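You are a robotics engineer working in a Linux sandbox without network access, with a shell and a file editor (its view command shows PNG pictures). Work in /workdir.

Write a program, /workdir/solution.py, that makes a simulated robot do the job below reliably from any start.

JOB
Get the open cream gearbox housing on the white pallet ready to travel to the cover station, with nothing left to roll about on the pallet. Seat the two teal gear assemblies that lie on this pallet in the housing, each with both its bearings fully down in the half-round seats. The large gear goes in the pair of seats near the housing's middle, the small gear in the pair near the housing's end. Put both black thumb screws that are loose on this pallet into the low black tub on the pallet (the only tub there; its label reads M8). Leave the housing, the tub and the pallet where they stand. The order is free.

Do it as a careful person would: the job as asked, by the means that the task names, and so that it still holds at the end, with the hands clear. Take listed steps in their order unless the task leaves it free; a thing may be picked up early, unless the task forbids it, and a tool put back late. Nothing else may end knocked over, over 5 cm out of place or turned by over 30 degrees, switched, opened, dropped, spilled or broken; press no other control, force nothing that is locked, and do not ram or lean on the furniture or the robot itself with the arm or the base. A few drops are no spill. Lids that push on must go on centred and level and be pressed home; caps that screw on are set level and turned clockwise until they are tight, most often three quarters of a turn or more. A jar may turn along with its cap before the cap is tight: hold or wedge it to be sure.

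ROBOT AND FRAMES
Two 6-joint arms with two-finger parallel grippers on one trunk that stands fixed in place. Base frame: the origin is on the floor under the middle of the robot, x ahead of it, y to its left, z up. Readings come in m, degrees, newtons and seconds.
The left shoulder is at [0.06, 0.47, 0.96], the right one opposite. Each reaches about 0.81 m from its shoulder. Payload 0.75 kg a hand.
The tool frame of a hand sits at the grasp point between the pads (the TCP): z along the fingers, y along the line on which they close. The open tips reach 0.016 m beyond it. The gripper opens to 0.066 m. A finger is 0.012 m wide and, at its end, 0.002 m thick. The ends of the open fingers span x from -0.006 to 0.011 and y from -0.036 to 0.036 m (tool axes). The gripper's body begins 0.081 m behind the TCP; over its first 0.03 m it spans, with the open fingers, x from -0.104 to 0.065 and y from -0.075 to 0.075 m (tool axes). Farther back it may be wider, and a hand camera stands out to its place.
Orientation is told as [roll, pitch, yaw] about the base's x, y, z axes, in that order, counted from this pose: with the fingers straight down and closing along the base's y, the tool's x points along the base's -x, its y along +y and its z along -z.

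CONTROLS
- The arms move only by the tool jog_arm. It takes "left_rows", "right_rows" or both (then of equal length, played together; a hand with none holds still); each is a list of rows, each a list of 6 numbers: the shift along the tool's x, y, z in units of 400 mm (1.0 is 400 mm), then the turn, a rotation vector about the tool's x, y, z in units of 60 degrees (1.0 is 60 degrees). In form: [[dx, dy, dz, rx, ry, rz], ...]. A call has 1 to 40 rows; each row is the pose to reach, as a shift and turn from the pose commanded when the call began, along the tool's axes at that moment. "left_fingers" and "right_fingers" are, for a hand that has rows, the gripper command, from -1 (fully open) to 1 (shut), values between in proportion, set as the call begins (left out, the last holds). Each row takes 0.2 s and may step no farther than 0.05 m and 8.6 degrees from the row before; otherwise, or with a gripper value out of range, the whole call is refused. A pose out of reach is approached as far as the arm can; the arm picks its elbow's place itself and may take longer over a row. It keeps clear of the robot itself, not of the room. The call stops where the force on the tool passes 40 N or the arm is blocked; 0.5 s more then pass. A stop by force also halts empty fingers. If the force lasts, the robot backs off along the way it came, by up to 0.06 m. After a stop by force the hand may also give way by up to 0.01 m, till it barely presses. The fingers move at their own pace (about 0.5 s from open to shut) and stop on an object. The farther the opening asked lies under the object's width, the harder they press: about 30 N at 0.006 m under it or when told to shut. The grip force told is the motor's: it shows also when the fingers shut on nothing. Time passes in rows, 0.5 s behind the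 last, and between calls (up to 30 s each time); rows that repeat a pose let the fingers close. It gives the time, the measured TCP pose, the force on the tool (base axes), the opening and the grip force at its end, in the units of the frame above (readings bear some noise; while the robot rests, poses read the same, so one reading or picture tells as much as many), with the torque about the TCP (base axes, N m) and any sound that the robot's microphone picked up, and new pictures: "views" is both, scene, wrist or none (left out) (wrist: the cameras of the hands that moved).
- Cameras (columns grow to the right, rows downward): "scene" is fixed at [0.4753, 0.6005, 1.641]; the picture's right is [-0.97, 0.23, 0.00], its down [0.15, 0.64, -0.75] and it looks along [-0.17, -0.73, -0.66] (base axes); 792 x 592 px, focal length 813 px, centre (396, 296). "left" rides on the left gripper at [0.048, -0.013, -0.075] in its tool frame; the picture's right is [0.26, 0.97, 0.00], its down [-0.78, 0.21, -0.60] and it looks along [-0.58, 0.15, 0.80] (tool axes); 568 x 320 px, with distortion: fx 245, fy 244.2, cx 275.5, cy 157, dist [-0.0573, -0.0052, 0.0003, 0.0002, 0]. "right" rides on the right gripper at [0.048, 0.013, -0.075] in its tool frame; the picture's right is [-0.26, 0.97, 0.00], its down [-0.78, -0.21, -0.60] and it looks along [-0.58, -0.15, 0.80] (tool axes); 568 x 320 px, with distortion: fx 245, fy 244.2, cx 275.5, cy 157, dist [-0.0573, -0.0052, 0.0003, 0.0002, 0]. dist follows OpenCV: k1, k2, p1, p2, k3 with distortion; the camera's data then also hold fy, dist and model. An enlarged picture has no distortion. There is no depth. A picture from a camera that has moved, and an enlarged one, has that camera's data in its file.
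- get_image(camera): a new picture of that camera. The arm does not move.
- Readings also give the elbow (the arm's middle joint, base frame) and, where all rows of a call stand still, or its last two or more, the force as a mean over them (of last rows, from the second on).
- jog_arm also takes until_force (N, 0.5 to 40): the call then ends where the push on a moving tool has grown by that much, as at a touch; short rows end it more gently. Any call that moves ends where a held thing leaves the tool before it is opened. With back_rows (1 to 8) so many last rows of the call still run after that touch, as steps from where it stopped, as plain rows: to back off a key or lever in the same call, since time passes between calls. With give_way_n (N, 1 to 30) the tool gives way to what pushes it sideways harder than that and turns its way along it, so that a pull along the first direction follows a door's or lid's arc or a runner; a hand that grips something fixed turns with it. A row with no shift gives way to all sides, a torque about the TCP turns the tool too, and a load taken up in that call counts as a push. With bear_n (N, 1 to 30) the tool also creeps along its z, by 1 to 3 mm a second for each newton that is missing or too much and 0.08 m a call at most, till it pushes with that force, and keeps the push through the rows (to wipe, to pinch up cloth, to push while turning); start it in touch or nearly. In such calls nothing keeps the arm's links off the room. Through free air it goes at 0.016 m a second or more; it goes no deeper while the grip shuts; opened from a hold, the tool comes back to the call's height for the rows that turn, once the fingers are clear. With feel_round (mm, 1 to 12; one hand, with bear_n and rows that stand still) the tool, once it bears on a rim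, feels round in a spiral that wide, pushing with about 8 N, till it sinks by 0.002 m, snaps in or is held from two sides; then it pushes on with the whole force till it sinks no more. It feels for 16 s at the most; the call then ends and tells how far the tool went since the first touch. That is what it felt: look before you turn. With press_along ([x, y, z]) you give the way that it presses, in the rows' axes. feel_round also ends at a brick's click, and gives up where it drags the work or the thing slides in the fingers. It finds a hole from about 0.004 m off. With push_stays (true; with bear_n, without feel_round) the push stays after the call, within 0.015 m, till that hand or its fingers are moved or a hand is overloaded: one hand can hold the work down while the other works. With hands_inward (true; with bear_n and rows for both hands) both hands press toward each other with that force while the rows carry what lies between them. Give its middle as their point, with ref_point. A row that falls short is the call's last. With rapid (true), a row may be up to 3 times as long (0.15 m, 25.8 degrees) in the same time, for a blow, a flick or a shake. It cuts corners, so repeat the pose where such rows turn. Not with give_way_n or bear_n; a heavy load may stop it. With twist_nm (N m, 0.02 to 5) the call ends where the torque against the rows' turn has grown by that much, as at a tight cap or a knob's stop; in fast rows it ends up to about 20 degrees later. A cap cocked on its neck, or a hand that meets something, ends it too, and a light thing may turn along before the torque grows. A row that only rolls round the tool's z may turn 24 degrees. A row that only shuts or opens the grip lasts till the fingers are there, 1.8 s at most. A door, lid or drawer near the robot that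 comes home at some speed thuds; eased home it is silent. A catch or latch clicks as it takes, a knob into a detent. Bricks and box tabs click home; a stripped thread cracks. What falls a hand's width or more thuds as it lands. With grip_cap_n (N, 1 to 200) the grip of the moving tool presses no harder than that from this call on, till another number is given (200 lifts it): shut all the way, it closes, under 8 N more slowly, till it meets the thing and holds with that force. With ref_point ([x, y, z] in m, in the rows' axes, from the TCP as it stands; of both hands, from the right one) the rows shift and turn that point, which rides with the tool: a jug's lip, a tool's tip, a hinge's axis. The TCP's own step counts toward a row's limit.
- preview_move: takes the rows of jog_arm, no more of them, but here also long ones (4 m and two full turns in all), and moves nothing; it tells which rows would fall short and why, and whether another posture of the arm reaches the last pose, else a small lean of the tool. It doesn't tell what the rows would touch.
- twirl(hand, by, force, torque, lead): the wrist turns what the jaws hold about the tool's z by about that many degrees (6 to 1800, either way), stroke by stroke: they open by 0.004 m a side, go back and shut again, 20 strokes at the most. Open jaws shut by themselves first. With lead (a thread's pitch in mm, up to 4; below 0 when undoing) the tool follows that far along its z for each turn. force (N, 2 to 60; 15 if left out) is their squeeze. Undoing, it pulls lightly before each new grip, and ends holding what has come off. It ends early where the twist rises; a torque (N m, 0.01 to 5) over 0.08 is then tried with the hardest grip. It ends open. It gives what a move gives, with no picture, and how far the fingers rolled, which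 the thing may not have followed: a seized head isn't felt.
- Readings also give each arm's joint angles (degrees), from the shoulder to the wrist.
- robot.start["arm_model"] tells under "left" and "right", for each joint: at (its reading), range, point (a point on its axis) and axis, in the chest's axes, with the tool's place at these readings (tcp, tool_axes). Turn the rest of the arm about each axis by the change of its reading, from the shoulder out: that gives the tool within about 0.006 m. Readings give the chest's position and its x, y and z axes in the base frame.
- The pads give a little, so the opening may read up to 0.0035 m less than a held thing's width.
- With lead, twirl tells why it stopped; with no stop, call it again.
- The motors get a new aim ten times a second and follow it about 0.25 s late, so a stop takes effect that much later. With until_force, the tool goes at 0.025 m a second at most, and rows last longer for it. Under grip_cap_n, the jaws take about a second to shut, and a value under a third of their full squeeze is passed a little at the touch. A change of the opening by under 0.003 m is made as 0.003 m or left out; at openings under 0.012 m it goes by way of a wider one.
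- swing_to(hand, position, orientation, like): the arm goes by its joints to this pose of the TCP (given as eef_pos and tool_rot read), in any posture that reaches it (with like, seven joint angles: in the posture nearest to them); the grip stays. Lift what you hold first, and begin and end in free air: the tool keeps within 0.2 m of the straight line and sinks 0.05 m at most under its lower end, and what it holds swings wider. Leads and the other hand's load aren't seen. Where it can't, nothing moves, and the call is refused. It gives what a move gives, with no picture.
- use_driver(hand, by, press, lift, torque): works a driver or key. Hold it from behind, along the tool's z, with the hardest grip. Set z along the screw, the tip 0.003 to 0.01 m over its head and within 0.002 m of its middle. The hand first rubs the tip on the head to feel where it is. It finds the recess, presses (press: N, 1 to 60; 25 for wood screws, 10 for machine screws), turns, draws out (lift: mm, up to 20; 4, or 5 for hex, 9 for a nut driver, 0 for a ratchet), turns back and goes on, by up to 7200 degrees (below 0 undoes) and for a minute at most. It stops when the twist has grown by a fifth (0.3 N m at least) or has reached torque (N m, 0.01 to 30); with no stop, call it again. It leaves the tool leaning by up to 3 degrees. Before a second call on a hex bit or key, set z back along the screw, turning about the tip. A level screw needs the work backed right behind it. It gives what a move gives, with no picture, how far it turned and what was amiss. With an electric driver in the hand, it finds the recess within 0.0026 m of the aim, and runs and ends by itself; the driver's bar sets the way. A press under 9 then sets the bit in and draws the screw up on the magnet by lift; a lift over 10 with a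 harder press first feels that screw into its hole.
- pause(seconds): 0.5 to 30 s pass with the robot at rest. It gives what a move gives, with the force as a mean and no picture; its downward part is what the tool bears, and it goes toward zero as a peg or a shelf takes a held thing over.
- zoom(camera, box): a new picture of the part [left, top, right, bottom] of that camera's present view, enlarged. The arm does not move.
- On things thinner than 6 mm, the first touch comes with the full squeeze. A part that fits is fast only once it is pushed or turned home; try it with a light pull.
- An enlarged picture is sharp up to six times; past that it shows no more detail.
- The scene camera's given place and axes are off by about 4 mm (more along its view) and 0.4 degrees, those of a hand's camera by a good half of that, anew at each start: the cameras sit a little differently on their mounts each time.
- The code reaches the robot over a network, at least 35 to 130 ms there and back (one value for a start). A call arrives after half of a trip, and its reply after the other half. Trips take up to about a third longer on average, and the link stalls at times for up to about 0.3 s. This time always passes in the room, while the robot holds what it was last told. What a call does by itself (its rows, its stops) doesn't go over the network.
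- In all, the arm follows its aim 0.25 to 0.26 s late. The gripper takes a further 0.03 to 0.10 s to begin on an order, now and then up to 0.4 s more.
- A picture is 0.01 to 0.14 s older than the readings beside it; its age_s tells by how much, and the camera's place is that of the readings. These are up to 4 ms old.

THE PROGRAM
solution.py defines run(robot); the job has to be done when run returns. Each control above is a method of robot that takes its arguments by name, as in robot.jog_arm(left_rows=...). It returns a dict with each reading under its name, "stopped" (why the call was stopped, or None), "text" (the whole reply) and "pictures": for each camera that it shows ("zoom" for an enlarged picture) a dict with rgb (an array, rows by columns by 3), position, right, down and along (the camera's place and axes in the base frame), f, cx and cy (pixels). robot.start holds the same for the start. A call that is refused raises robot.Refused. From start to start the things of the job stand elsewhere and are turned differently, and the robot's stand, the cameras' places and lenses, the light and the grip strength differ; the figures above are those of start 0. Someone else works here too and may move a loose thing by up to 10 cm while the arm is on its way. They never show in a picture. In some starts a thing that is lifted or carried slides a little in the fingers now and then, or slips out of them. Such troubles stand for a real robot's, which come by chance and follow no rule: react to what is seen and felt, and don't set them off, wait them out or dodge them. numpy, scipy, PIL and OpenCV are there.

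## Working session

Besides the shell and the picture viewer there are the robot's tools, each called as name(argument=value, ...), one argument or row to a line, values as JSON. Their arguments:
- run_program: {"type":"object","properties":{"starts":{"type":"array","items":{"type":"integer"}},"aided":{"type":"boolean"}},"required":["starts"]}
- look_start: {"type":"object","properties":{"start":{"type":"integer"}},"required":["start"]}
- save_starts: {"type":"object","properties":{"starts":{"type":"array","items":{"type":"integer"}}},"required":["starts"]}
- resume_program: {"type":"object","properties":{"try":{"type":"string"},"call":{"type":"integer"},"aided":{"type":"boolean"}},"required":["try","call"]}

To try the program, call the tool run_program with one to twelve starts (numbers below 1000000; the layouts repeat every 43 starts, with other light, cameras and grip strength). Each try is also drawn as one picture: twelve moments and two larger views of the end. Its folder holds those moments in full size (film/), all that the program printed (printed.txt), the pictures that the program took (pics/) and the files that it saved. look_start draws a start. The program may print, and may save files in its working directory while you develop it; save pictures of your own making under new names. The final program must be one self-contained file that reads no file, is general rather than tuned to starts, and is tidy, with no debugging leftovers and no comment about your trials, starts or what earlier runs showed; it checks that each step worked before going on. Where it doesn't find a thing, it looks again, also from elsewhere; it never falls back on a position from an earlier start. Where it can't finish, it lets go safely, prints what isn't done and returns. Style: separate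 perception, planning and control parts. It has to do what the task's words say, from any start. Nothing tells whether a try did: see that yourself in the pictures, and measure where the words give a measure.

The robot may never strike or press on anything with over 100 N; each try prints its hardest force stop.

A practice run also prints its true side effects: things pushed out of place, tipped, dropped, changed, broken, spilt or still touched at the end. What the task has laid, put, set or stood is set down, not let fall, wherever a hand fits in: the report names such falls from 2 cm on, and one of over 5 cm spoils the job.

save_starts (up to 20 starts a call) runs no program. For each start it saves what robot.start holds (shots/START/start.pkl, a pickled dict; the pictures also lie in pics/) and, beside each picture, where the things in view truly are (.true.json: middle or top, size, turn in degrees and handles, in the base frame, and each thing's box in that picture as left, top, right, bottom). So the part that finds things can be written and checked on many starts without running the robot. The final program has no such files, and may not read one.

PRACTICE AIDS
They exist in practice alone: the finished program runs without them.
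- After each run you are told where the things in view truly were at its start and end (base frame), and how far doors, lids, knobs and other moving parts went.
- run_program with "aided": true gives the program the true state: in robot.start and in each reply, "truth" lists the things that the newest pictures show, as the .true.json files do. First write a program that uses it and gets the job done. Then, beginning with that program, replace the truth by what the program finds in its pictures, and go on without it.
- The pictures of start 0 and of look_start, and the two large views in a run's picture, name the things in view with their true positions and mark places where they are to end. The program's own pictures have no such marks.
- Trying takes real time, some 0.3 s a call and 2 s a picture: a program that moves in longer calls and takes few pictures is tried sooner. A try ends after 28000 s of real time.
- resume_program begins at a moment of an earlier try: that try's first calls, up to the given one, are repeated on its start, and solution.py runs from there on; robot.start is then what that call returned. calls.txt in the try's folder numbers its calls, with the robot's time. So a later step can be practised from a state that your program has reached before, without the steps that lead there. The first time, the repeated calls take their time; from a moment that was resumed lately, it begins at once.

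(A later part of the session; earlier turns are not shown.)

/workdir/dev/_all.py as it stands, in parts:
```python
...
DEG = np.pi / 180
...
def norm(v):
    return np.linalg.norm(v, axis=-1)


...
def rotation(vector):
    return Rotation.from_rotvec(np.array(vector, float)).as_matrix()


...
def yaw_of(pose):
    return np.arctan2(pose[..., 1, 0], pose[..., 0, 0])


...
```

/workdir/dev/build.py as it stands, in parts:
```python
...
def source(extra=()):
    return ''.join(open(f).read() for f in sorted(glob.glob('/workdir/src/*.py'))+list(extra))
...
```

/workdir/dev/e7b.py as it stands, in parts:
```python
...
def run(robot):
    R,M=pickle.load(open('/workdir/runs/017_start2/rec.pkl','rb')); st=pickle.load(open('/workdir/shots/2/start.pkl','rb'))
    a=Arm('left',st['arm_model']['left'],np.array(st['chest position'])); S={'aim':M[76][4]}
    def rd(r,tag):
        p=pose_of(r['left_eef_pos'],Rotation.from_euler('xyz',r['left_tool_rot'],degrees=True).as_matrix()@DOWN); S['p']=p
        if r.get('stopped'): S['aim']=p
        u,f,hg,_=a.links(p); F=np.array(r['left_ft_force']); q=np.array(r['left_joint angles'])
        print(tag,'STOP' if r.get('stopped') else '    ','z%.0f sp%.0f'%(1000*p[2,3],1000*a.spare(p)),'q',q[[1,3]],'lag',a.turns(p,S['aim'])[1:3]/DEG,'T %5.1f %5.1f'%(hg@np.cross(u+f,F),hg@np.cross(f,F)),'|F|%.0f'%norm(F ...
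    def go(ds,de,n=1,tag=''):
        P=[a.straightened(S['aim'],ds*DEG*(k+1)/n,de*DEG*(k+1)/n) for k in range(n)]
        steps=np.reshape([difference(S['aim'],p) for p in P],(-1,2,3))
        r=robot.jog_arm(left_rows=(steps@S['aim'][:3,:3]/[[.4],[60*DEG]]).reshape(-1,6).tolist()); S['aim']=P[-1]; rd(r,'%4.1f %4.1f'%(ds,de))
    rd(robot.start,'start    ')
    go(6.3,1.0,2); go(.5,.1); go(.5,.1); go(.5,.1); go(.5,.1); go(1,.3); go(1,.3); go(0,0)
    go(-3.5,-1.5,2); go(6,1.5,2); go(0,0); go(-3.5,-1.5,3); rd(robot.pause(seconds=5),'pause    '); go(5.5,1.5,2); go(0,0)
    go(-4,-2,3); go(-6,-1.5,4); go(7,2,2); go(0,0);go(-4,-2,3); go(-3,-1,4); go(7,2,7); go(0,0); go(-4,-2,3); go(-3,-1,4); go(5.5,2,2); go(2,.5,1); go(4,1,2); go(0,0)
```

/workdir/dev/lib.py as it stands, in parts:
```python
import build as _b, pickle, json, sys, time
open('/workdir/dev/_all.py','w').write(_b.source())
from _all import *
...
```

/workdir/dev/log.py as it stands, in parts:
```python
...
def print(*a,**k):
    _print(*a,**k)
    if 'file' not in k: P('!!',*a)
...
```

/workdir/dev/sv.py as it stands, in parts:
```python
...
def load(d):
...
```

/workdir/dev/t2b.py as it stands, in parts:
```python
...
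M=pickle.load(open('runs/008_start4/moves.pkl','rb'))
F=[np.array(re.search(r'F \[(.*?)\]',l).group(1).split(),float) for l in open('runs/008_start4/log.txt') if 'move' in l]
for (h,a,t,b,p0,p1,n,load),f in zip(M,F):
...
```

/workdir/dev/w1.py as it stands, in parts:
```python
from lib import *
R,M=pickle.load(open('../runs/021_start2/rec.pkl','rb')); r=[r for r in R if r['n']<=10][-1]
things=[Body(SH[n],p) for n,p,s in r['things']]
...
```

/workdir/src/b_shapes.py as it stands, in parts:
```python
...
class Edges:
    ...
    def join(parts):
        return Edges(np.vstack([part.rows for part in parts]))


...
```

run_program(
  starts=[20,21,22,23,24,25,28,29,31],
)

```text
start 20: the program ran to its end; ended at 414 s after 183 calls; force stops 0; side effects: thumb screw was let fall 3 cm into its place; picture: runs/025_start20/film.png
truly, at the start (base frame, m): small gear assembly middle [0.473, 0.178, 0.944], turned 180.0 degrees; near housing's input seat top [0.445, -0.043, 0.974], turned 180.0 degrees; large gear assembly middle [0.623, 0.153, 0.966], turned 180.0 degrees; near housing's output seat top [0.445, 0.023, 0.974], turned 180.0 degrees; thumb screw middle [0.349, 0.042, 0.937], turned 146.0 degrees; parts tub middle [0.626, -0.008, 0.946], turned 127.0 degrees; thumb screw middle [0.353, -0.041, 0.937], turned -55.0 degrees; track roller middle [0.36, -0.478, 0.88], turned to 0.0 degrees (shut 0.0, open 360.0); track roller middle [0.36, -0.433, 0.88], turned to 0.0 degrees (shut 0.0, open 360.0); gearbox cover middle [0.464, -0.668, 1.029], turned -180.0 degrees; gearbox housing middle [0.445, 0.01, 0.959], turned 180.0 degrees; track roller middle [0.36, -0.524, 0.88], turned to -0.0 degrees (shut 0.0, open 360.0); track roller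 middle [0.36, -0.387, 0.88], turned to 0.0 degrees (shut 0.0, open 360.0); input shaft middle [0.477, 0.178, 0.944], turned to -0.0 degrees (shut 0.0, open 360.0); track roller middle [0.36, 0.204, 0.88], turned to 0.0 degrees (shut 0.0, open 360.0); track roller middle [0.36, -0.342, 0.88], turned to 0.0 degrees (shut 0.0, open 360.0)
truly, at the end (base frame, m): small gear assembly middle [0.444, -0.044, 0.998], turned 180.0 degrees; near housing's input seat top [0.444, -0.044, 0.974], turned 180.0 degrees; large gear assembly middle [0.443, 0.022, 0.998], turned -180.0 degrees; near housing's output seat top [0.444, 0.022, 0.974], turned 180.0 degrees; thumb screw middle [0.616, -0.017, 0.941], turned 149.0 degrees; parts tub middle [0.626, -0.01, 0.946], turned 127.0 degrees; thumb screw middle [0.601, 0.023, 0.931], turned -143.0 degrees; gearbox cover middle [0.464, -0.668, 1.029], turned -180.0 degrees; track roller middle [0.36, -0.524, 0.88], turned to -0.0 degrees (shut 0.0, open 360.0); gearbox housing middle [0.464, -0.668, 0.959], turned 180.0 degrees; track roller middle [0.36, -0.478, 0.88], turned to 0.0 degrees (shut 0.0, open 360.0); track roller middle [0.36, -0.433, 0.88], turned to 0.0 degrees (shut 0.0, open 360.0); track roller middle [0.36, -0.387, 0.88], turned to 0.0 degrees (shut 0.0, open 360.0); track roller middle [0.36, -0.342, 0.88], turned to 0.0 degrees (shut 0.0, open 360.0); workpiece pallet middle [0.523, -0.678, 0.907], turned 180.0 degrees; track roller middle [0.36, -0.296, 0.88], turned to 0.0 degrees (shut 0.0, open 360.0)
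truly, parts that move: track roller turns from 0 (shut) to 360 (open) degrees: 0 at the start, 0 to 0 on the way, 0 at the end; track roller turns from 0 (shut) to 360 (open) degrees: 0 at the start, 0 to 0 on the way, 0 at the end; track roller turns from 0 (shut) to 360 (open) degrees: -0 at the start, -0 to -0 on the way, -0 at the end; track roller turns from 0 (shut) to 360 (open) degrees: 0 at the start, 0 to 0 on the way, 0 at the end; input shaft turns from 0 (shut) to 360 (open) degrees: -0 at the start, -0.6 to 62.5 on the way, 62.5 at the end; track roller turns from 0 (shut) to 360 (open) degrees: 0 at the start, -12.5 to 0 on the way, -8.2 at the end; track roller turns from 0 (shut) to 360 (open) degrees: 0 at the start, 0 to 0 on the way, 0 at the end; track roller turns from 0 (shut) to 360 (open) degrees: 0 at the start, 0 to 0 on the way, 0 at the end
Setback: the thumb screw is not where it was.
Both gears are seated, and both screws are in the tub.

start 21: the program ran to its end; ended at 308 s after 148 calls; force stops 0; side effects: thumb screw was let fall 3 cm into its place; picture: runs/025_start21/film.png
truly, at the start (base frame, m): small gear assembly middle [0.473, 0.177, 0.944], turned 180.0 degrees; near housing's input seat top [0.445, -0.043, 0.974], turned 180.0 degrees; large gear assembly middle [0.623, 0.152, 0.966], turned 180.0 degrees; near housing's output seat top [0.445, 0.023, 0.974], turned 180.0 degrees; thumb screw middle [0.386, 0.197, 0.937], turned 106.0 degrees; parts tub middle [0.612, 0.03, 0.946], turned -152.0 degrees; thumb screw middle [0.379, -0.122, 0.937], turned -16.0 degrees; gearbox housing middle [0.445, 0.009, 0.959], turned 180.0 degrees; track roller middle [0.36, -0.115, 0.88], turned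 to 0.0 degrees (shut 0.0, open 360.0); track roller middle [0.36, -0.16, 0.88], turned to 0.0 degrees (shut 0.0, open 360.0); track roller middle [0.36, 0.204, 0.88], turned to 0.0 degrees (shut 0.0, open 360.0); input shaft middle [0.477, 0.177, 0.944], turned to -0.0 degrees (shut 0.0, open 360.0); track roller middle [0.36, -0.206, 0.88], turned to 0.0 degrees (shut 0.0, open 360.0); track roller middle [0.36, 0.249, 0.88], turned to 0.0 degrees (shut 0.0, open 360.0); track roller middle [0.36, -0.251, 0.88], turned to 0.0 degrees (shut 0.0, open 360.0); track roller middle [0.36, 0.295, 0.88], turned to 0.0 degrees (shut 0.0, open 360.0)
truly, at the end (base frame, m): small gear assembly middle [0.441, -0.044, 0.998], turned 180.0 degrees; near housing's input seat top [0.44, -0.044, 0.974], turned 180.0 degrees; large gear assembly middle [0.44, 0.022, 0.998], turned 180.0 degrees; near housing's output seat top [0.441, 0.022, 0.974], turned 180.0 degrees; thumb screw middle [0.628, 0.008, 0.933], turned 42.0 degrees; parts tub middle [0.612, 0.027, 0.946], turned -152.0 degrees; thumb screw middle [0.591, -0.006, 0.931], turned -34.0 degrees; gearbox cover middle [0.464, -0.669, 1.029], turned 180.0 degrees; track roller middle [0.36, -0.524, 0.88], turned to -0.0 degrees (shut 0.0, open 360.0); track roller middle [0.36, -0.479, 0.88], turned to 0.0 degrees (shut 0.0, open 360.0); gearbox housing middle [0.464, -0.669, 0.959], turned 180.0 degrees; track roller middle [0.36, -0.433, 0.88], turned to 0.0 degrees (shut 0.0, open 360.0); track roller middle [0.36, -0.388, 0.88], turned to 0.0 degrees (shut 0.0, open 360.0); track roller middle [0.36, -0.342, 0.88], turned to 0.0 degrees (shut 0.0, open 360.0); workpiece pallet middle [0.523, -0.678, 0.907], turned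 180.0 degrees; track roller middle [0.36, -0.297, 0.88], turned to 0.0 degrees (shut 0.0, open 360.0)
truly, parts that move: track roller turns from 0 (shut) to 360 (open) degrees: 0 at the start, 0 to 0 on the way, 0 at the end; track roller turns from 0 (shut) to 360 (open) degrees: 0 at the start, 0 to 0 on the way, 0 at the end; track roller turns from 0 (shut) to 360 (open) degrees: 0 at the start, -9.5 to 1.9 on the way, -9.5 at the end; input shaft turns from 0 (shut) to 360 (open) degrees: -0 at the start, -1 to 63.8 on the way, 63.8 at the end; track roller turns from 0 (shut) to 360 (open) degrees: 0 at the start, 0 to 0 on the way, 0 at the end; track roller turns from 0 (shut) to 360 (open) degrees: 0 at the start, 0 to 0 on the way, 0 at the end; track roller turns from 0 (shut) to 360 (open) degrees: 0 at the start, 0 to 0 on the way, 0 at the end; track roller turns from 0 (shut) to 360 (open) degrees: 0 at the start, 0 to 0 on the way, 0 at the end
Both gears are seated, and both screws are in the tub.

start 22: the program ran to its end; ended at 360 s after 171 calls; force stops 0; side effects: thumb screw was let fall 3 cm into its place; picture: runs/025_start22/film.png
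truly, at the start (base frame, m): small gear assembly middle [0.423, 0.127, 0.944], turned 180.0 degrees; near housing's input seat top [0.395, -0.093, 0.974], turned 180.0 degrees; large gear assembly middle [0.573, 0.102, 0.966], turned 180.0 degrees; near housing's output seat top [0.395, -0.027, 0.974], turned 180.0 degrees; thumb screw middle [0.345, 0.15, 0.937], turned -8.0 degrees; parts tub middle [0.587, -0.064, 0.946], turned -108.0 degrees; thumb screw middle [0.371, -0.173, 0.937], turned -94.0 degrees; gearbox housing middle [0.395, -0.041, 0.959], turned 180.0 degrees; input shaft middle [0.427, 0.127, 0.944], turned to -0.0 degrees (shut 0.0, open 360.0); track roller middle [0.31, 0.154, 0.88], turned to 0.0 degrees (shut 0.0, open 360.0); track roller middle [0.31, -0.165, 0.88], turned to 0.0 degrees (shut 0.0, open 360.0); track roller middle [0.31, 0.199, 0.88], turned to 0.0 degrees (shut 0.0, open 360.0); track roller middle [0.31, -0.21, 0.88], turned to 0.0 degrees (shut 0.0, open 360.0); track roller middle [0.31, 0.245, 0.88], turned to 0.0 degrees (shut 0.0, open 360.0); track roller middle [0.31, -0.256, 0.88], turned to 0.0 degrees (shut 0.0, open 360.0); track roller middle [0.31, -0.301, 0.88], turned to 0.0 degrees (shut 0.0, open 360.0)
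truly, at the end (base frame, m): small gear assembly middle [0.396, -0.089, 0.998], turned 177.0 degrees; near housing's input seat top [0.394, -0.089, 0.974], turned 177.0 degrees; large gear assembly middle [0.398, -0.023, 0.998], turned 177.0 degrees; near housing's output seat top [0.397, -0.023, 0.974], turned 177.0 degrees; thumb screw middle [0.597, -0.067, 0.941], turned 54.0 degrees; parts tub middle [0.587, -0.066, 0.946], turned -108.0 degrees; thumb screw middle [0.578, -0.086, 0.941], turned 35.0 degrees; gearbox cover middle [0.414, -0.719, 1.029], turned 180.0 degrees; track roller middle [0.31, -0.574, 0.88], turned to -0.0 degrees (shut 0.0, open 360.0); track roller middle [0.31, -0.529, 0.88], turned to 0.0 degrees (shut 0.0, open 360.0); track roller middle [0.31, -0.483, 0.88], turned to 0.0 degrees (shut 0.0, open 360.0); gearbox housing middle [0.414, -0.719, 0.959], turned 180.0 degrees; track roller middle [0.31, -0.438, 0.88], turned to 0.0 degrees (shut 0.0, open 360.0); track roller middle [0.31, -0.392, 0.88], turned to 0.0 degrees (shut 0.0, open 360.0); track roller middle [0.31, -0.347, 0.88], turned to 0.0 degrees (shut 0.0, open 360.0); workpiece pallet middle [0.473, -0.728, 0.907], turned 180.0 degrees
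truly, parts that move: input shaft turns from 0 (shut) to 360 (open) degrees: -0 at the start, -7.8 to 44.8 on the way, 44.8 at the end; track roller turns from 0 (shut) to 360 (open) degrees: 0 at the start, -5.5 to 0.8 on the way, -5.5 at the end; track roller turns from 0 (shut) to 360 (open) degrees: 0 at the start, 0 to 0 on the way, 0 at the end; track roller turns from 0 (shut) to 360 (open) degrees: 0 at the start, 0 to 0 on the way, 0 at the end; track roller turns from 0 (shut) to 360 (open) degrees: 0 at the start, 0 to 0 on the way, 0 at the end; track roller turns from 0 (shut) to 360 (open) degrees: 0 at the start, 0 to 0 on the way, 0 at the end; track roller turns from 0 (shut) to 360 (open) degrees: 0 at the start, 0 to 0 on the way, 0 at the end; track roller turns from 0 (shut) to 360 (open) degrees: 0 at the start, 0 to 0 on the way, 0 at the end
Setback: the thumb screw is not where it was.
Both gears are seated, and both screws are in the tub.

start 23: the program ran to its end; ended at 344 s after 155 calls; force stops 0; side effects: none; picture: runs/025_start23/film.png
truly, at the start (base frame, m): small gear assembly middle [0.423, 0.127, 0.944], turned 180.0 degrees; near housing's input seat top [0.395, -0.093, 0.974], turned 180.0 degrees; large gear assembly middle [0.573, 0.102, 0.966], turned 180.0 degrees; near housing's output seat top [0.395, -0.027, 0.974], turned 180.0 degrees; thumb screw middle [0.321, 0.12, 0.937], turned -155.0 degrees; parts tub middle [0.551, -0.036, 0.946], turned 105.0 degrees; thumb screw middle [0.295, -0.147, 0.937], turned 103.0 degrees; gearbox housing middle [0.395, -0.041, 0.959], turned 180.0 degrees; input shaft middle [0.427, 0.127, 0.944], turned to -0.0 degrees (shut 0.0, open 360.0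); track roller middle [0.31, 0.154, 0.88], turned to 0.0 degrees (shut 0.0, open 360.0); track roller middle [0.31, -0.165, 0.88], turned to 0.0 degrees (shut 0.0, open 360.0); track roller middle [0.31, 0.199, 0.88], turned to 0.0 degrees (shut 0.0, open 360.0); track roller middle [0.31, -0.21, 0.88], turned to 0.0 degrees (shut 0.0, open 360.0); track roller middle [0.31, 0.245, 0.88], turned to 0.0 degrees (shut 0.0, open 360.0); track roller middle [0.31, -0.256, 0.88], turned to 0.0 degrees (shut 0.0, open 360.0); track roller middle [0.31, -0.301, 0.88], turned to 0.0 degrees (shut 0.0, open 360.0)
truly, at the end (base frame, m): small gear assembly middle [0.392, -0.091, 0.998], turned 179.0 degrees; near housing's input seat top [0.391, -0.091, 0.974], turned 179.0 degrees; large gear assembly middle [0.39, -0.025, 0.998], turned 179.0 degrees; near housing's output seat top [0.392, -0.025, 0.974], turned 179.0 degrees; thumb screw middle [0.573, -0.027, 0.931], turned -108.0 degrees; parts tub middle [0.546, -0.029, 0.946], turned 105.0 degrees; thumb screw middle [0.555, -0.008, 0.931], turned -176.0 degrees; gearbox cover middle [0.414, -0.719, 1.029], turned 180.0 degrees; track roller middle [0.31, -0.574, 0.88], turned to -0.0 degrees (shut 0.0, open 360.0); track roller middle [0.31, -0.529, 0.88], turned to 0.0 degrees (shut 0.0, open 360.0); track roller middle [0.31, -0.483, 0.88], turned to 0.0 degrees (shut 0.0, open 360.0); gearbox housing middle [0.414, -0.719, 0.959], turned 180.0 degrees; track roller middle [0.31, -0.438, 0.88], turned to 0.0 degrees (shut 0.0, open 360.0); track roller middle [0.31, -0.392, 0.88], turned to 0.0 degrees (shut 0.0, open 360.0); track roller middle [0.31, -0.347, 0.88], turned to 0.0 degrees (shut 0.0, open 360.0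); workpiece pallet middle [0.473, -0.728, 0.907], turned 180.0 degrees
truly, parts that move: input shaft turns from 0 (shut) to 360 (open) degrees: -0 at the start, -5.1 to 41.7 on the way, 41.7 at the end; track roller turns from 0 (shut) to 360 (open) degrees: 0 at the start, -0.1 to 9.4 on the way, 7.6 at the end; track roller turns from 0 (shut) to 360 (open) degrees: 0 at the start, 0 to 0 on the way, 0 at the end; track roller turns from 0 (shut) to 360 (open) degrees: 0 at the start, 0 to 0 on the way, 0 at the end; track roller turns from 0 (shut) to 360 (open) degrees: 0 at the start, 0 to 0 on the way, 0 at the end; track roller turns from 0 (shut) to 360 (open) degrees: 0 at the start, 0 to 0 on the way, 0 at the end; track roller turns from 0 (shut) to 360 (open) degrees: 0 at the start, 0 to 0 on the way, 0 at the end; track roller turns from 0 (shut) to 360 (open) degrees: 0 at the start, 0 to 0 on the way, 0 at the end
Both gears are seated, and both screws are in the tub.

start 24: the program ran to its end; ended at 373 s after 168 calls; force stops 0; side effects: thumb screw was let fall 4 cm into its place; picture: runs/025_start24/film.png
truly, at the start (base frame, m): small gear assembly middle [0.423, 0.128, 0.944], turned 180.0 degrees; near housing's input seat top [0.395, -0.093, 0.974], turned 180.0 degrees; large gear assembly middle [0.573, 0.103, 0.966], turned 180.0 degrees; near housing's output seat top [0.395, -0.027, 0.974], turned 180.0 degrees; thumb screw middle [0.339, 0.108, 0.937], turned 109.0 degrees; parts tub middle [0.582, -0.053, 0.946], turned -55.0 degrees; thumb screw middle [0.296, -0.149, 0.937], turned 127.0 degrees; gearbox housing middle [0.395, -0.04, 0.959], turned 180.0 degrees; input shaft middle [0.427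, 0.128, 0.944], turned to -0.0 degrees (shut 0.0, open 360.0); track roller middle [0.31, 0.154, 0.88], turned to 0.0 degrees (shut 0.0, open 360.0); track roller middle [0.31, -0.164, 0.88], turned to 0.0 degrees (shut 0.0, open 360.0); track roller middle [0.31, 0.2, 0.88], turned to 0.0 degrees (shut 0.0, open 360.0); track roller middle [0.31, -0.21, 0.88], turned to 0.0 degrees (shut 0.0, open 360.0); track roller middle [0.31, 0.245, 0.88], turned to 0.0 degrees (shut 0.0, open 360.0); track roller middle [0.31, -0.255, 0.88], turned to 0.0 degrees (shut 0.0, open 360.0); track roller middle [0.31, -0.301, 0.88], turned to 0.0 degrees (shut 0.0, open 360.0)
truly, at the end (base frame, m): small gear assembly middle [0.392, -0.095, 0.998], turned 179.0 degrees; near housing's input seat top [0.392, -0.095, 0.974], turned 179.0 degrees; large gear assembly middle [0.392, -0.029, 0.998], turned 180.0 degrees; near housing's output seat top [0.393, -0.029, 0.974], turned 179.0 degrees; thumb screw middle [0.616, -0.088, 0.933], turned -136.0 degrees; parts tub middle [0.582, -0.056, 0.946], turned -55.0 degrees; thumb screw middle [0.607, -0.039, 0.941], turned -10.0 degrees; gearbox cover middle [0.414, -0.718, 1.029], turned -180.0 degrees; track roller middle [0.31, -0.574, 0.88], turned to -0.0 degrees (shut 0.0, open 360.0); track roller middle [0.31, -0.528, 0.88], turned to 0.0 degrees (shut 0.0, open 360.0); track roller middle [0.31, -0.483, 0.88], turned to 0.0 degrees (shut 0.0, open 360.0); gearbox housing middle [0.414, -0.718, 0.959], turned 180.0 degrees; track roller middle [0.31, -0.437, 0.88], turned to 0.0 degrees (shut 0.0, open 360.0); track roller middle [0.31, -0.392, 0.88], turned to 0.0 degrees (shut 0.0, open 360.0); track roller middle [0.31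, -0.346, 0.88], turned to 0.0 degrees (shut 0.0, open 360.0); workpiece pallet middle [0.473, -0.728, 0.907], turned 180.0 degrees
truly, parts that move: input shaft turns from 0 (shut) to 360 (open) degrees: -0 at the start, -0 to 63.2 on the way, 63.2 at the end; track roller turns from 0 (shut) to 360 (open) degrees: 0 at the start, -9.9 to 0 on the way, -9.9 at the end; track roller turns from 0 (shut) to 360 (open) degrees: 0 at the start, 0 to 0 on the way, 0 at the end; track roller turns from 0 (shut) to 360 (open) degrees: 0 at the start, 0 to 0 on the way, 0 at the end; track roller turns from 0 (shut) to 360 (open) degrees: 0 at the start, 0 to 0 on the way, 0 at the end; track roller turns from 0 (shut) to 360 (open) degrees: 0 at the start, 0 to 0 on the way, 0 at the end; track roller turns from 0 (shut) to 360 (open) degrees: 0 at the start, 0 to 0 on the way, 0 at the end; track roller turns from 0 (shut) to 360 (open) degrees: 0 at the start, 0 to 0 on the way, 0 at the end
Setback: the thumb screw is not where it was.
Both gears are seated, and both screws are in the tub.

start 25: the program ran to its end; ended at 323 s after 161 calls; force stops 0; side effects: none; picture: runs/025_start25/film.png
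truly, at the start (base frame, m): small gear assembly middle [0.473, 0.178, 0.944], turned 180.0 degrees; near housing's input seat top [0.445, -0.043, 0.974], turned 180.0 degrees; large gear assembly middle [0.623, 0.153, 0.966], turned 180.0 degrees; near housing's output seat top [0.445, 0.023, 0.974], turned 180.0 degrees; thumb screw middle [0.368, 0.201, 0.937], turned 28.0 degrees; parts tub middle [0.621, -0.04, 0.946], turned 62.0 degrees; thumb screw middle [0.407, -0.122, 0.937], turned 87.0 degrees; gearbox housing middle [0.445, 0.01, 0.959], turned 180.0 degrees; track roller middle [0.36, -0.114, 0.88], turned to 0.0 degrees (shut 0.0, open 360.0); track roller middle [0.36, -0.16, 0.88], turned to 0.0 degrees (shut 0.0, open 360.0); track roller middle [0.36, 0.204, 0.88], turned to 0.0 degrees (shut 0.0, open 360.0); input shaft middle [0.477, 0.178, 0.944], turned to -0.0 degrees (shut 0.0, open 360.0); track roller middle [0.36, -0.205, 0.88], turned to 0.0 degrees (shut 0.0, open 360.0); track roller middle [0.36, 0.25, 0.88], turned to 0.0 degrees (shut 0.0, open 360.0); track roller middle [0.36, -0.251, 0.88], turned to 0.0 degrees (shut 0.0, open 360.0); track roller middle [0.36, 0.295, 0.88], turned to 0.0 degrees (shut 0.0, open 360.0)
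truly, at the end (base frame, m): small gear assembly middle [0.442, -0.042, 0.998], turned 180.0 degrees; near housing's input seat top [0.443, -0.042, 0.974], turned 180.0 degrees; large gear assembly middle [0.444, 0.024, 0.998], turned -180.0 degrees; near housing's output seat top [0.443, 0.024, 0.974], turned 180.0 degrees; thumb screw middle [0.641, -0.038, 0.931], turned -17.0 degrees; parts tub middle [0.621, -0.04, 0.946], turned 62.0 degrees; thumb screw middle [0.599, -0.07, 0.941], turned -137.0 degrees; gearbox cover middle [0.464, -0.668, 1.029], turned -180.0 degrees; track roller middle [0.36, -0.524, 0.88], turned to -0.0 degrees (shut 0.0, open 360.0); track roller middle [0.36, -0.478, 0.88], turned to 0.0 degrees (shut 0.0, open 360.0); gearbox housing middle [0.464, -0.668, 0.959], turned 180.0 degrees; track roller middle [0.36, -0.433, 0.88], turned to 0.0 degrees (shut 0.0, open 360.0); track roller middle [0.36, -0.387, 0.88], turned to 0.0 degrees (shut 0.0, open 360.0); track roller middle [0.36, -0.342, 0.88], turned to 0.0 degrees (shut 0.0, open 360.0); workpiece pallet middle [0.523, -0.678, 0.907], turned 180.0 degrees; track roller middle [0.36, 0.295, 0.88], turned to 0.0 degrees (shut 0.0, open 360.0)
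truly, parts that move: track roller turns from 0 (shut) to 360 (open) degrees: 0 at the start, 0 to 0 on the way, 0 at the end; track roller turns from 0 (shut) to 360 (open) degrees: 0 at the start, 0 to 0 on the way, 0 at the end; track roller turns from 0 (shut) to 360 (open) degrees: 0 at the start, -2.7 to 1.5 on the way, 0 at the end; input shaft turns from 0 (shut) to 360 (open) degrees: -0 at the start, -2.1 to 58.1 on the way, 58.1 at the end; track roller turns from 0 (shut) to 360 (open) degrees: 0 at the start, 0 to 0 on the way, 0 at the end; track roller turns from 0 (shut) to 360 (open) degrees: 0 at the start, 0 to 0 on the way, 0 at the end; track roller turns from 0 (shut) to 360 (open) degrees: 0 at the start, 0 to 0 on the way, 0 at the end; track roller turns from 0 (shut) to 360 (open) degrees: 0 at the start, 0 to 0 on the way, 0 at the end
Both gears are seated, and both screws are in the tub.

start 28: the program ran to its end; ended at 318 s after 152 calls; force stops 0; side effects: thumb screw was let fall 3 cm into its place; picture: runs/025_start28/film.png
truly, at the start (base frame, m): small gear assembly middle [0.473, 0.178, 0.944], turned 180.0 degrees; near housing's input seat top [0.445, -0.043, 0.974], turned 180.0 degrees; large gear assembly middle [0.623, 0.153, 0.966], turned 180.0 degrees; near housing's output seat top [0.445, 0.023, 0.974], turned 180.0 degrees; thumb screw middle [0.37, 0.187, 0.937], turned 161.0 degrees; parts tub middle [0.616, -0.003, 0.946], turned -152.0 degrees; thumb screw middle [0.356, -0.087, 0.937], turned 7.0 degrees; gearbox housing middle [0.445, 0.01, 0.959], turned 180.0 degrees; input shaft middle [0.477, 0.178, 0.944], turned to -0.0 degrees (shut 0.0, open 360.0); track roller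 middle [0.36, 0.204, 0.88], turned to 0.0 degrees (shut 0.0, open 360.0); track roller middle [0.36, -0.114, 0.88], turned to 0.0 degrees (shut 0.0, open 360.0); track roller middle [0.36, 0.25, 0.88], turned to 0.0 degrees (shut 0.0, open 360.0); track roller middle [0.36, -0.16, 0.88], turned to 0.0 degrees (shut 0.0, open 360.0); track roller middle [0.36, 0.295, 0.88], turned to 0.0 degrees (shut 0.0, open 360.0); track roller middle [0.36, -0.205, 0.88], turned to 0.0 degrees (shut 0.0, open 360.0); track roller middle [0.36, -0.251, 0.88], turned to 0.0 degrees (shut 0.0, open 360.0)
truly, at the end (base frame, m): small gear assembly middle [0.445, -0.043, 0.998], turned -179.0 degrees; near housing's input seat top [0.443, -0.043, 0.974], turned -179.0 degrees; large gear assembly middle [0.443, 0.023, 0.998], turned -179.0 degrees; thumb screw middle [0.612, -0.029, 0.931], turned -129.0 degrees; parts tub middle [0.615, -0.004, 0.946], turned -152.0 degrees; thumb screw middle [0.594, -0.053, 0.931], turned 161.0 degrees; gearbox cover middle [0.464, -0.668, 1.029], turned -180.0 degrees; track roller middle [0.36, -0.524, 0.88], turned to -0.0 degrees (shut 0.0, open 360.0); track roller middle [0.36, -0.478, 0.88], turned to 0.0 degrees (shut 0.0, open 360.0); gearbox housing middle [0.464, -0.668, 0.959], turned 180.0 degrees; track roller middle [0.36, -0.433, 0.88], turned to 0.0 degrees (shut 0.0, open 360.0); track roller middle [0.36, -0.387, 0.88], turned to 0.0 degrees (shut 0.0, open 360.0); track roller middle [0.36, -0.342, 0.88], turned to 0.0 degrees (shut 0.0, open 360.0); workpiece pallet middle [0.523, -0.678, 0.907], turned 180.0 degrees; track roller middle [0.36, 0.295, 0.88], turned to 0.0 degrees (shut 0.0, open 360.0); track roller middle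 [0.36, -0.296, 0.88], turned to 0.0 degrees (shut 0.0, open 360.0)
truly, parts that move: input shaft turns from 0 (shut) to 360 (open) degrees: -0 at the start, -4.7 to 55.2 on the way, 55.2 at the end; track roller turns from 0 (shut) to 360 (open) degrees: 0 at the start, -3.5 to 0 on the way, -3.5 at the end; track roller turns from 0 (shut) to 360 (open) degrees: 0 at the start, 0 to 0 on the way, 0 at the end; track roller turns from 0 (shut) to 360 (open) degrees: 0 at the start, 0 to 0 on the way, 0 at the end; track roller turns from 0 (shut) to 360 (open) degrees: 0 at the start, 0 to 0 on the way, 0 at the end; track roller turns from 0 (shut) to 360 (open) degrees: 0 at the start, 0 to 0 on the way, 0 at the end; track roller turns from 0 (shut) to 360 (open) degrees: 0 at the start, 0 to 0 on the way, 0 at the end; track roller turns from 0 (shut) to 360 (open) degrees: 0 at the start, 0 to 0 on the way, 0 at the end
Both gears are seated, and both screws are in the tub.

start 29: the program ran to its end; ended at 452 s after 195 calls; force stops 0; side effects: thumb screw was let fall 3 cm into its place; picture: runs/025_start29/film.png
truly, at the start (base frame, m): small gear assembly middle [0.423, 0.178, 0.944], turned 180.0 degrees; near housing's input seat top [0.395, -0.043, 0.974], turned 180.0 degrees; large gear assembly middle [0.573, 0.153, 0.966], turned 180.0 degrees; near housing's output seat top [0.395, 0.023, 0.974], turned 180.0 degrees; thumb screw middle [0.298, 0.071, 0.937], turned -93.0 degrees; parts tub middle [0.58, 0.034, 0.946], turned -16.0 degrees; thumb screw middle [0.298, -0.032, 0.937], turned 122.0 degrees; input shaft middle [0.427, 0.178, 0.944], turned to -0.0 degrees (shut 0.0, open 360.0); gearbox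 cover middle [0.414, -0.668, 1.029], turned -180.0 degrees; track roller middle [0.31, 0.204, 0.88], turned to 0.0 degrees (shut 0.0, open 360.0); track roller middle [0.31, -0.478, 0.88], turned to 0.0 degrees (shut 0.0, open 360.0); track roller middle [0.31, -0.433, 0.88], turned to 0.0 degrees (shut 0.0, open 360.0); track roller middle [0.31, 0.25, 0.88], turned to 0.0 degrees (shut 0.0, open 360.0); track roller middle [0.31, -0.524, 0.88], turned to -0.0 degrees (shut 0.0, open 360.0); track roller middle [0.31, -0.387, 0.88], turned to 0.0 degrees (shut 0.0, open 360.0); gearbox housing middle [0.395, 0.01, 0.959], turned 180.0 degrees
truly, at the end (base frame, m): small gear assembly middle [0.396, -0.046, 0.998], turned -180.0 degrees; near housing's input seat top [0.395, -0.046, 0.974], turned -180.0 degrees; large gear assembly middle [0.395, 0.02, 0.998], turned -180.0 degrees; near housing's output seat top [0.395, 0.02, 0.974], turned -180.0 degrees; thumb screw middle [0.577, 0.018, 0.941], turned -65.0 degrees; parts tub middle [0.58, 0.031, 0.946], turned -16.0 degrees; thumb screw middle [0.567, 0.003, 0.941], turned 144.0 degrees; gearbox cover middle [0.414, -0.668, 1.029], turned -180.0 degrees; gearbox housing middle [0.414, -0.668, 0.959], turned 180.0 degrees; track roller middle [0.31, -0.524, 0.88], turned to -0.0 degrees (shut 0.0, open 360.0); track roller middle [0.31, -0.478, 0.88], turned to 0.0 degrees (shut 0.0, open 360.0); track roller middle [0.31, -0.433, 0.88], turned to 0.0 degrees (shut 0.0, open 360.0); track roller middle [0.31, -0.387, 0.88], turned to 0.0 degrees (shut 0.0, open 360.0); workpiece pallet middle [0.473, -0.678, 0.907], turned 180.0 degrees; track roller middle [0.31, -0.342, 0.88], turned to 0.0 degrees (shut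 0.0, open 360.0); track roller middle [0.31, -0.296, 0.88], turned to 0.0 degrees (shut 0.0, open 360.0)
truly, parts that move: input shaft turns from 0 (shut) to 360 (open) degrees: -0 at the start, -3.3 to 69.8 on the way, 69.8 at the end; track roller turns from 0 (shut) to 360 (open) degrees: 0 at the start, -11.8 to 0 on the way, -11.8 at the end; track roller turns from 0 (shut) to 360 (open) degrees: 0 at the start, 0 to 0 on the way, 0 at the end; track roller turns from 0 (shut) to 360 (open) degrees: 0 at the start, 0 to 0 on the way, 0 at the end; track roller turns from 0 (shut) to 360 (open) degrees: 0 at the start, 0 to 0 on the way, 0 at the end; track roller turns from 0 (shut) to 360 (open) degrees: -0 at the start, -0 to -0 on the way, -0 at the end; track roller turns from 0 (shut) to 360 (open) degrees: 0 at the start, 0 to 0 on the way, 0 at the end; track roller turns from 0 (shut) to 360 (open) degrees: 0 at the start, 0 to 0 on the way, 0 at the end
Setback: the thumb screw is not where it was.
Setback: the thumb screw is not where it was.
Setback: the thumb screw is not where it was.
Both gears are seated, and both screws are in the tub.

start 31: the program ran to its end; ended at 346 s after 155 calls; force stops 0; side effects: none; picture: runs/025_start31/film.png
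truly, at the start (base frame, m): small gear assembly middle [0.423, 0.128, 0.944], turned 180.0 degrees; near housing's input seat top [0.395, -0.093, 0.974], turned 180.0 degrees; large gear assembly middle [0.573, 0.103, 0.966], turned 180.0 degrees; near housing's output seat top [0.395, -0.027, 0.974], turned 180.0 degrees; thumb screw middle [0.306, 0.136, 0.937], turned 9.0 degrees; parts tub middle [0.562, -0.029, 0.946], turned 134.0 degrees; thumb screw middle [0.295, -0.09, 0.937], turned -119.0 degrees; gearbox housing middle [0.395, -0.04, 0.959], turned 180.0 degrees; input shaft middle [0.427, 0.128, 0.944], turned to -0.0 degrees (shut 0.0, open 360.0); track roller middle [0.31, 0.154, 0.88], turned to 0.0 degrees (shut 0.0, open 360.0); track roller middle [0.31, -0.164, 0.88], turned to 0.0 degrees (shut 0.0, open 360.0); track roller middle [0.31, 0.2, 0.88], turned to 0.0 degrees (shut 0.0, open 360.0); track roller middle [0.31, -0.21, 0.88], turned to 0.0 degrees (shut 0.0, open 360.0); track roller middle [0.31, 0.245, 0.88], turned to 0.0 degrees (shut 0.0, open 360.0); track roller middle [0.31, -0.255, 0.88], turned to 0.0 degrees (shut 0.0, open 360.0); workpiece pallet middle [0.473, -0.007, 0.907], turned 180.0 degrees
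truly, at the end (base frame, m): small gear assembly middle [0.395, -0.095, 0.998], turned 180.0 degrees; large gear assembly middle [0.397, -0.028, 0.998], turned 180.0 degrees; thumb screw middle [0.583, -0.015, 0.941], turned 29.0 degrees; parts tub middle [0.562, -0.03, 0.946], turned 134.0 degrees; thumb screw middle [0.573, -0.011, 0.931], turned -37.0 degrees; gearbox cover middle [0.414, -0.718, 1.029], turned -180.0 degrees; track roller middle [0.31, -0.574, 0.88], turned to -0.0 degrees (shut 0.0, open 360.0); track roller middle [0.31, -0.528, 0.88], turned to 0.0 degrees (shut 0.0, open 360.0); track roller middle [0.31, -0.483, 0.88], turned to 0.0 degrees (shut 0.0, open 360.0); gearbox housing middle [0.414, -0.718, 0.959], turned 180.0 degrees; track roller middle [0.31, -0.437, 0.88], turned to 0.0 degrees (shut 0.0, open 360.0); track roller middle [0.31, -0.392, 0.88], turned to 0.0 degrees (shut 0.0, open 360.0); track roller middle [0.31, -0.346, 0.88], turned to 0.0 degrees (shut 0.0, open 360.0); workpiece pallet middle [0.473, -0.728, 0.907], turned 180.0 degrees; track roller middle [0.31, -0.301, 0.88], turned to 0.0 degrees (shut 0.0, open 360.0); track roller middle [0.31, -0.255, 0.88], turned to 0.0 degrees (shut 0.0, open 360.0)
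truly, parts that move: input shaft turns from 0 (shut) to 360 (open) degrees: -0 at the start, -9.6 to 39.3 on the way, 39.3 at the end; track roller turns from 0 (shut) to 360 (open) degrees: 0 at the start, -5.9 to 1.1 on the way, -5.5 at the end; track roller turns from 0 (shut) to 360 (open) degrees: 0 at the start, 0 to 0 on the way, 0 at the end; track roller turns from 0 (shut) to 360 (open) degrees: 0 at the start, 0 to 0 on the way, 0 at the end; track roller turns from 0 (shut) to 360 (open) degrees: 0 at the start, 0 to 0 on the way, 0 at the end; track roller turns from 0 (shut) to 360 (open) degrees: 0 at the start, 0 to 0 on the way, 0 at the end; track roller turns from 0 (shut) to 360 (open) degrees: 0 at the start, 0 to 0 on the way, 0 at the end; track roller turns from 0 (shut) to 360 (open) degrees: 0 at the start, 0 to 0 on the way, 0 at the end
Both gears are seated, and both screws are in the tub.
```

```bash
cd /workdir && cat > dev/fall.py <<'EOF'
import glob,sys,re,pickle,numpy as np
sys.path.insert(0,'/workdir/dev'); import build
exec(build.source())
np.set_printoptions(precision=0,suppress=True,linewidth=200)
for d in sorted(sum((glob.glob('/workdir/runs/'+p+'_*') for p in sys.argv[1:]),[])):
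    L=open(d+'/log.txt').read().split('\n'); REC,_=pickle.load(open(d+'/rec.pkl','rb')); R={r['n']:r for r in REC}; out=[]
    for i,l in enumerate(L):
        if l.startswith('== put thumb'):
            blk=[]
            for m in L[i+1:]:
                if m.startswith(('==','find','scene')): break
                blk.append(m)
            rest=[m for m in blk if m.startswith('  rest')]
            if not rest: continue
            k=blk.index(rest[-1]) if blk.count(rest[-1])==1 else len(blk)-1-blk[::-1].index(rest[-1])
            n=int([m for m in blk if m.startswith('look')][-1].split()[1]); hold=R[n]['load'][1]
            v=[float(x) for x in re.findall(r'-?\d+\.\d*',rest[-1])]
            mv=[m for m in blk[k:] if m.startswith('  mv') and float(m.split()[-1])<20]
            dz=float(re.findall(r'-?\d+\.\d*',mv[-1])[2])
            axes=rotation(np.array(v[1:4])*DEG); a=np.degrees(np.arccos(-hold[2,0]))
            out.append('%s c%.1f lean%.0f hold%3.0f z%.0f%+.0f sp%s'%(l.split()[4][0],v[0],np.linalg.norm(v[1:3]),a,v[7]-923,dz,rest[-1].split('sp')[1].split()[0]))
    print(d[-11:].replace('start',''),' | '.join(out))
EOF
python dev/fall.py 023 024 025
```

```text
023_10 r c2.9 lean24 hold 24 z29+2 sp35 | r c2.8 lean24 hold 41 z23+0 sp36
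023_14 r c3.1 lean42 hold 20 z35-10 sp37 | r c4.2 lean36 hold158 z24-2 sp33
023_17 r c5.4 lean48 hold 23 z48-11 sp36 | r c4.5 lean48 hold 50 z44+1 sp36
023_30 r c2.7 lean36 hold 22 z36+2 sp50 | l c0.3 lean42 hold 41 z26+1 sp217 | r c3.8 lean36 hold 56 z36+2 sp41
/023_6 l c6.6 lean42 hold 19 z42+0 sp28 | l c7.3 lean42 hold 41 z49+1 sp33Traceback (most recent call last):
  File "/workdir/dev/fall.py", line 19, in <module>
    dz=float(re.findall(r'-?\d+\.\d*',mv[-1])[2])
                                      ~~^^^^
IndexError: list index out of range
```

```bash
cd /workdir && sed -i "s/mv=\[m for m in blk\[k:\] if m.startswith('  mv') and float(m.split()\[-1\])<20\]/mv=[m for m in blk[k:] if m.startswith('  mv')]; g=float(mv[0].split()[-1]); mv=[m for m in mv if float(m.split()[-1])<g+1]/" dev/fall.py && python dev/fall.py 023 024 025 | tail -18; awk '/^== put thumb/,/^find/' runs/025_start24/log.txt | cut -c1-150
```

```text
/023_9 r c6.8 lean48 hold 31 z49-2 sp23 | r c7.8 lean48 hold 73 z42+2 sp34
024_11 r c3.9 lean36 hold 23 z38-2 sp39 | r c4.3 lean36 hold 26 z45-1 sp36
024_16 r c4.4 lean42 hold 18 z41+3 sp41 | r c3.9 lean42 hold 37 z38-1 sp23
024_18 l c3.4 lean30 hold 19 z36-2 sp31 | l c4.5 lean36 hold170 z24+2 sp38
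024_19 r c3.4 lean30 hold 23 z29+8 sp41 | r c2.9 lean36 hold 43 z38+1 sp39
024_26 l c4.2 lean42 hold 25 z37+1 sp29 | l c4.0 lean42 hold 21 z37-1 sp31
024_27 r c3.1 lean24 hold 19 z38-4 sp37 | r c2.8 lean30 hold 29 z25-2 sp36
/024_5 r c2.6 lean18 hold 47 z34-1 sp34 | r c3.7 lean18 hold 86 z29+2 sp54
/024_8 r c2.6 lean36 hold 24 z37-2 sp52 | r c2.8 lean30 hold151 z15-2 sp30
025_20 l c10.6 lean48 hold 25 z44-2 sp25 | l c9.6 lean54 hold156 z43-3 sp19
025_21 l c6.7 lean48 hold 27 z37+1 sp24 | r c8.5 lean48 hold 24 z54+1 sp31
025_22 r c3.7 lean36 hold 24 z37+2 sp32 | l c14.7 lean60 hold 73 z43+3 sp22
025_23 r c4.0 lean36 hold 20 z37-3 sp31 | r c4.3 lean36 hold 41 z37-2 sp30
025_24 l c8.2 lean48 hold 31 z43+9 sp22 | r c4.5 lean42 hold174 z26+0 sp30
025_25 r c5.7 lean42 hold 27 z44-3 sp22 | r c6.0 lean48 hold 59 z44+2 sp23
025_28 r c8.5 lean48 hold 22 z54-1 sp26 | l c10.6 lean54 hold 19 z44+2 sp23
025_29 r c9.0 lean54 hold 28 z54+2 sp24 | l c5.2 lean36 hold158 z31-3 sp31
025_31 r c3.6 lean42 hold 25 z37+0 sp38 | r c4.2 lean42 hold 42 z38-2 sp25
== put thumb screw left t125
  rest 8.3 [-34.  -33.9   0.   -0.2] [571.4 -38.4 965.7] sp21 
  mv 32 miss [ 1.9  0.9 -4.4] 0.3deg |F| 7 sp66 gap 16.2
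look 13 t136 *thumb 0.97/30 [ 2.2 -1.4 -0.8] | tub 0.88/132 [-0.1 -0.5 -1.8]  off [-3.2  1.6 -2.5  2.1  0.5 -0.3]  0.2s
  rest 8.2 [-33.9 -33.9   0.   -0.1] [571.6 -38.2 965.6] sp23 
  mv 10 miss [-0.8  1.9  8.8] 0.7deg |F|16 sp24 gap 16.2
look 14 t141 *thumb 0.94/30 [-0.5  0.1 -0.1] | tub 0.83/104 [-0.5  0.5  0.8]  off [-3.   1.5 -3.3  2.1  0.2 -0.1]  0.2s
  rest 8.2 [-33.9 -33.9   0.   -0.1] [571.7 -38.2 965.7] sp22 
  mv  5 miss [ 0.9 -0.5 -6.2] 0.6deg |F|28 sp18 gap 16.2
  mv  1 miss [-0.7  0.9 -4.7] 0.6deg |F|17 sp20 gap 16.2
  mv  1 miss [ 0.2  1.2 -1.4] 0.5deg |F|14 sp20 gap 16.2
  mv  1 miss [-0.2 -0.7  9.3] 0.5deg |F|17 sp18 gap 16.2
  mv  2 miss [-0.3 -0.   2.3] 0.3deg |F|15 sp14 gap 28.1
  mv  7 miss [ 0.6 -1.4 -4.3] 0.3deg |F|24 sp35 gap 28.1
  mv 35 miss [-0.3  1.   1.7] 0.5deg |F|11 sp185 gap 28.1
  confirm [-0.5  0.6  0.1 -0.  -0.   0.3] lag [ 0.2 -0.3 -0.4  0.1 -0.1 -0. ] t162.8
find thumb screw  False 0.46/19 0.00/0 0.00/0  0.7s
== put thumb screw right t197
  rest 4.7 [ 26.4 -32.7   0.    0.1] [602.4 -34.9 949. ] sp28 
  mv 42 miss [ 0.3  1.3 -2.9] 0.3deg |F| 7 sp41 gap 16.2
look 22 t210 *thumb 0.98/54 [-0.4 -0.2  0.1] | tub 0.93/110 [ 0.1 -0.9 -0.6] | large 0.71/182 [-1.8  1.1 -1.1]  off [-1.   4.   0.3  0.4  0.   0.2]  0
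  rest 4.5 [ 26.3 -32.7   0.    0.1] [602.7 -35.1 948.8] sp30 
  mv  8 miss [-1.5 -0.8  6.3] 0.3deg |F| 3 sp28 gap 16.2
look 23 t214 *thumb 0.92/49 [ 0.  -0.1  0.1] | tub 0.94/93 [ 1.5 -0.7 -1.1] | large 0.82/67 [-0.5  0.2  0.9]  off [-2.   4.3  0.6  0.3  0.1  0. ]  0.3
  rest 4.5 [ 26.3 -32.7   0.    0.1] [602.8 -35.5 948.7] sp30 
  mv  4 miss [-0.3 -0.7 -4.5] 0.6deg |F|26 sp27 gap 16.2
  mv  1 miss [ 0.1 -0.5  0.3] 0.3deg |F|12 sp29 gap 16.2
  mv  2 miss [-0.7 -0.8 -4.3] 0.4deg |F| 8 sp26 gap 28.1
  mv  1 miss [0.5 0.6 3.9] 0.4deg |F|16 sp26 gap 28.1
  mv  7 miss [ 0.9  0.4 -4.4] 0.3deg |F|12 sp43 gap 28.1
  mv 34 miss [-1.4 -1.2  1.1] 0.7deg |F|11 sp190 gap 28.1
  confirm [ 0.  -0.1  0.2  0.   0.   0. ] lag [ 0.  -0.1 -0.8 -0.1  0.2  0.4] t235.1
find thumb screw  False 0.57/26 0.48/20 0.47/19  0.7s
```

```bash
cd /workdir && python - <<'EOF'
import pickle,sys,numpy as np
sys.path.insert(0,'/workdir/dev'); import build
exec(build.source())
np.set_printoptions(precision=1,suppress=True,linewidth=200)
for s in (22,23):
    REC,_=pickle.load(open(f'runs/025_start{s}/rec.pkl','rb')); prev=None
    steps={}; st=''
    for l in open(f'runs/025_start{s}/log.txt'):
        if l.startswith('=='): st=l[3:].strip()
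        if l.startswith('look'): steps[int(l.split()[1])]=st
    for r in REC:
        T={n:p for n,p,_ in r['things']}
        cur=np.array([*T['housing'][:2,3]*1000,yaw_of(T['housing'])/DEG%360,*T['tub'][:2,3]*1000,yaw_of(T['tub'])/DEG%360])
        if prev is None or np.abs((cur-prev)*[1,1,2,1,1,2]).max()>1.6: print(s,r['n'],steps[r['n']],cur)
        prev=cur
EOF
```

```text
22 1 take thumb screw right t15 [394.4 -42.2   0.3 586.6 -64.6  72.7]
22 24 take small gear left t212 [394.3 -34.5 358.2 584.1 -61.4  72.7]Traceback (most recent call last):
  File "<stdin>", line 13, in <module>
KeyError: 'tub'
```

```bash
cd /workdir && awk '/^== take small/,/^== put small/' runs/025_start22/log.txt | cut -c1-200; echo; grep -v '^  mv\|^  settled\|^  confirm\|^find' runs/025_start23/log.txt | grep -o '^== .*\|^look [0-9]*\|^scene [0-9]*\|tub [0-9./]* \[[^]]*\]' | tr '\n' ' ' | sed 's/==/\n==/g' | cut -c1-260
```

```text
== take small gear left t212
  mv 31 miss [-3.8 -1.6 14.1] 1.8deg |F|23 sp34 gap 28.2
look 24 t225 housi 0.84/173 [0.  0.4 0.4] | tub 1.00/26 [-0.4 -1.1 -0. ] | -large 0.67/18 [-0.1  0.6  0.1] | small 0.85/123 [-4.1 -1.9  0.2]  off [-1.1  6.4 -3.4  3.2 -1.  -1.1]  0.4s
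  mv  8 miss [ 2.  -0.5 -5.1] 0.4deg |F|20 sp96 gap 46.1
look 25 t228 large 0.80/66 [0.6 0.8 0.4] | small 0.84/274 [ 0.8 -0.4  0.2]  off [-2.6  6.3 -3.2  3.3 -0.3 -2. ]  0.2s
  mv  6 miss [3.7 1.1 2.9] 1.1deg |F| 7 sp107 gap 46.1
look 26 t231 large 0.80/60 [ 0.1 -0.1  0.3] | small 0.83/227 [-0.1 -0.3  0. ]  off [-2.8  6.  -3.1  3.2 -0.3 -2.2]  0.2s
  mv  4 miss [-0.1 -1.5 -0.5] 0.6deg |F| 9 sp116 gap 46.1
  mv  1 miss [ 0.4 -0.2  1.4] 0.5deg |F|11 sp119 gap 46.1
  settled [-0.1 -0.1  1.6] (2, 2, 2.5)
look 27 t234 large 0.88/28 [0.1 0.1 0.2] | small 0.88/218 [ 0.2  0.4 -0.3]  off [-3.1  5.4 -3.   3.2 -0.3 -2.5]  0.2s
  settled [-1.  -0.9  1.8] (2.5, 2.5, 3)
look 28 t235 *small 0.92/193 [-0.6  0.3 -0.1] | large 0.94/30 [ 0.  -0.   0.3]  off [-3.1  5.3 -3.1  3.2 -0.2 -2.5]  0.2s
  mv  4 miss [-0.2  1.6 -4.2] 0.5deg |F|12 sp105 gap 26.8
  mv  1 miss [-0.2  0.7  1.2] 0.3deg |F|12 sp102 gap 26.8
look 29 t238 *small 0.76/177 [ 0.5 -0.2  0.1] | large 0.90/60 [-0.  -0.  -0.1]  off [-2.7  5.9 -3.   3.3 -0.3 -2.2]  0.3s
== put small gear left t238

scene 0 look 1 
== take thumb screw right t37 look 2 tub 0.95/41 [ 4.8  1.2 -1.2] look 3 look 4 look 5 look 6 look 7 
== put thumb screw right t74 look 8 tub 0.82/117 [-1.8  2.7  0.8] look 9 tub 0.92/121 [ 0.6 -0.2  0.3] scene 10 tub 0.69/132 [1.  0.7 0.6] 
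== take thumb screw right t117 look 11 tub 0.86/37 [ 0.7 -1.1 -0.1] look 12 look 13 look 14 look 15 look 16 
== put thumb screw right t159 look 17 tub 0.83/124 [ 0.6 -0.5 -0.1] look 18 tub 0.84/107 [0.1 0.3 0.2] scene 19 tub 0.71/131 [-5.6  5.3 -0.2] 
== take small gear left t203 look 20 tub 0.89/42 [-1.1 -2.7 -0.8] look 21 look 22 look 23 look 24 look 25 
== put small gear left t232 look 26 tub 0.93/57 [0.4 1.3 0.4] 
== set_down small gear left t237 look 27 look 28 look 29 look 30 look 31 tub 0.97/63 [1.7 0.8 0.3] scene 32 tub 0.70/129 [-0.3  0.6  0.1] 
== take large gear left t267 look 33 tub 0.93/184 [ 0.   0.  -0.2] look 34 tub 0.69/42 [ 0.5  0.3 -0.2] look 35 tub 0.71/42 [ 0.4  0.2 -0. ] look 36 tub 0.74/57 [0.6 0.4 0.1] look 37 tub 0.77/57 [0.3 0.3 0.1] look 38 tub 0.77/55 [0.9 0.7 0.3] 
== put large gear left t295 look 39 tub 0.97/74 [ 0.2 -0.4  0.7] 
== set_down large gear left t305 look 40 tub 1.00/55 [ 0.1 -0.2  0.4] look 41 tub 0.97/34 [-0.7 -0.7 -0.1] look 42 tub 0.85/29 [0.2 0.  0. ] look 43 tub 0.97/35 [ 0. -0.  0.] look 44 tub 0.99/67 [0.6 0.1 0.5] scene 45 tub 0.72/147 [0.3 0.4 0. ] 
```

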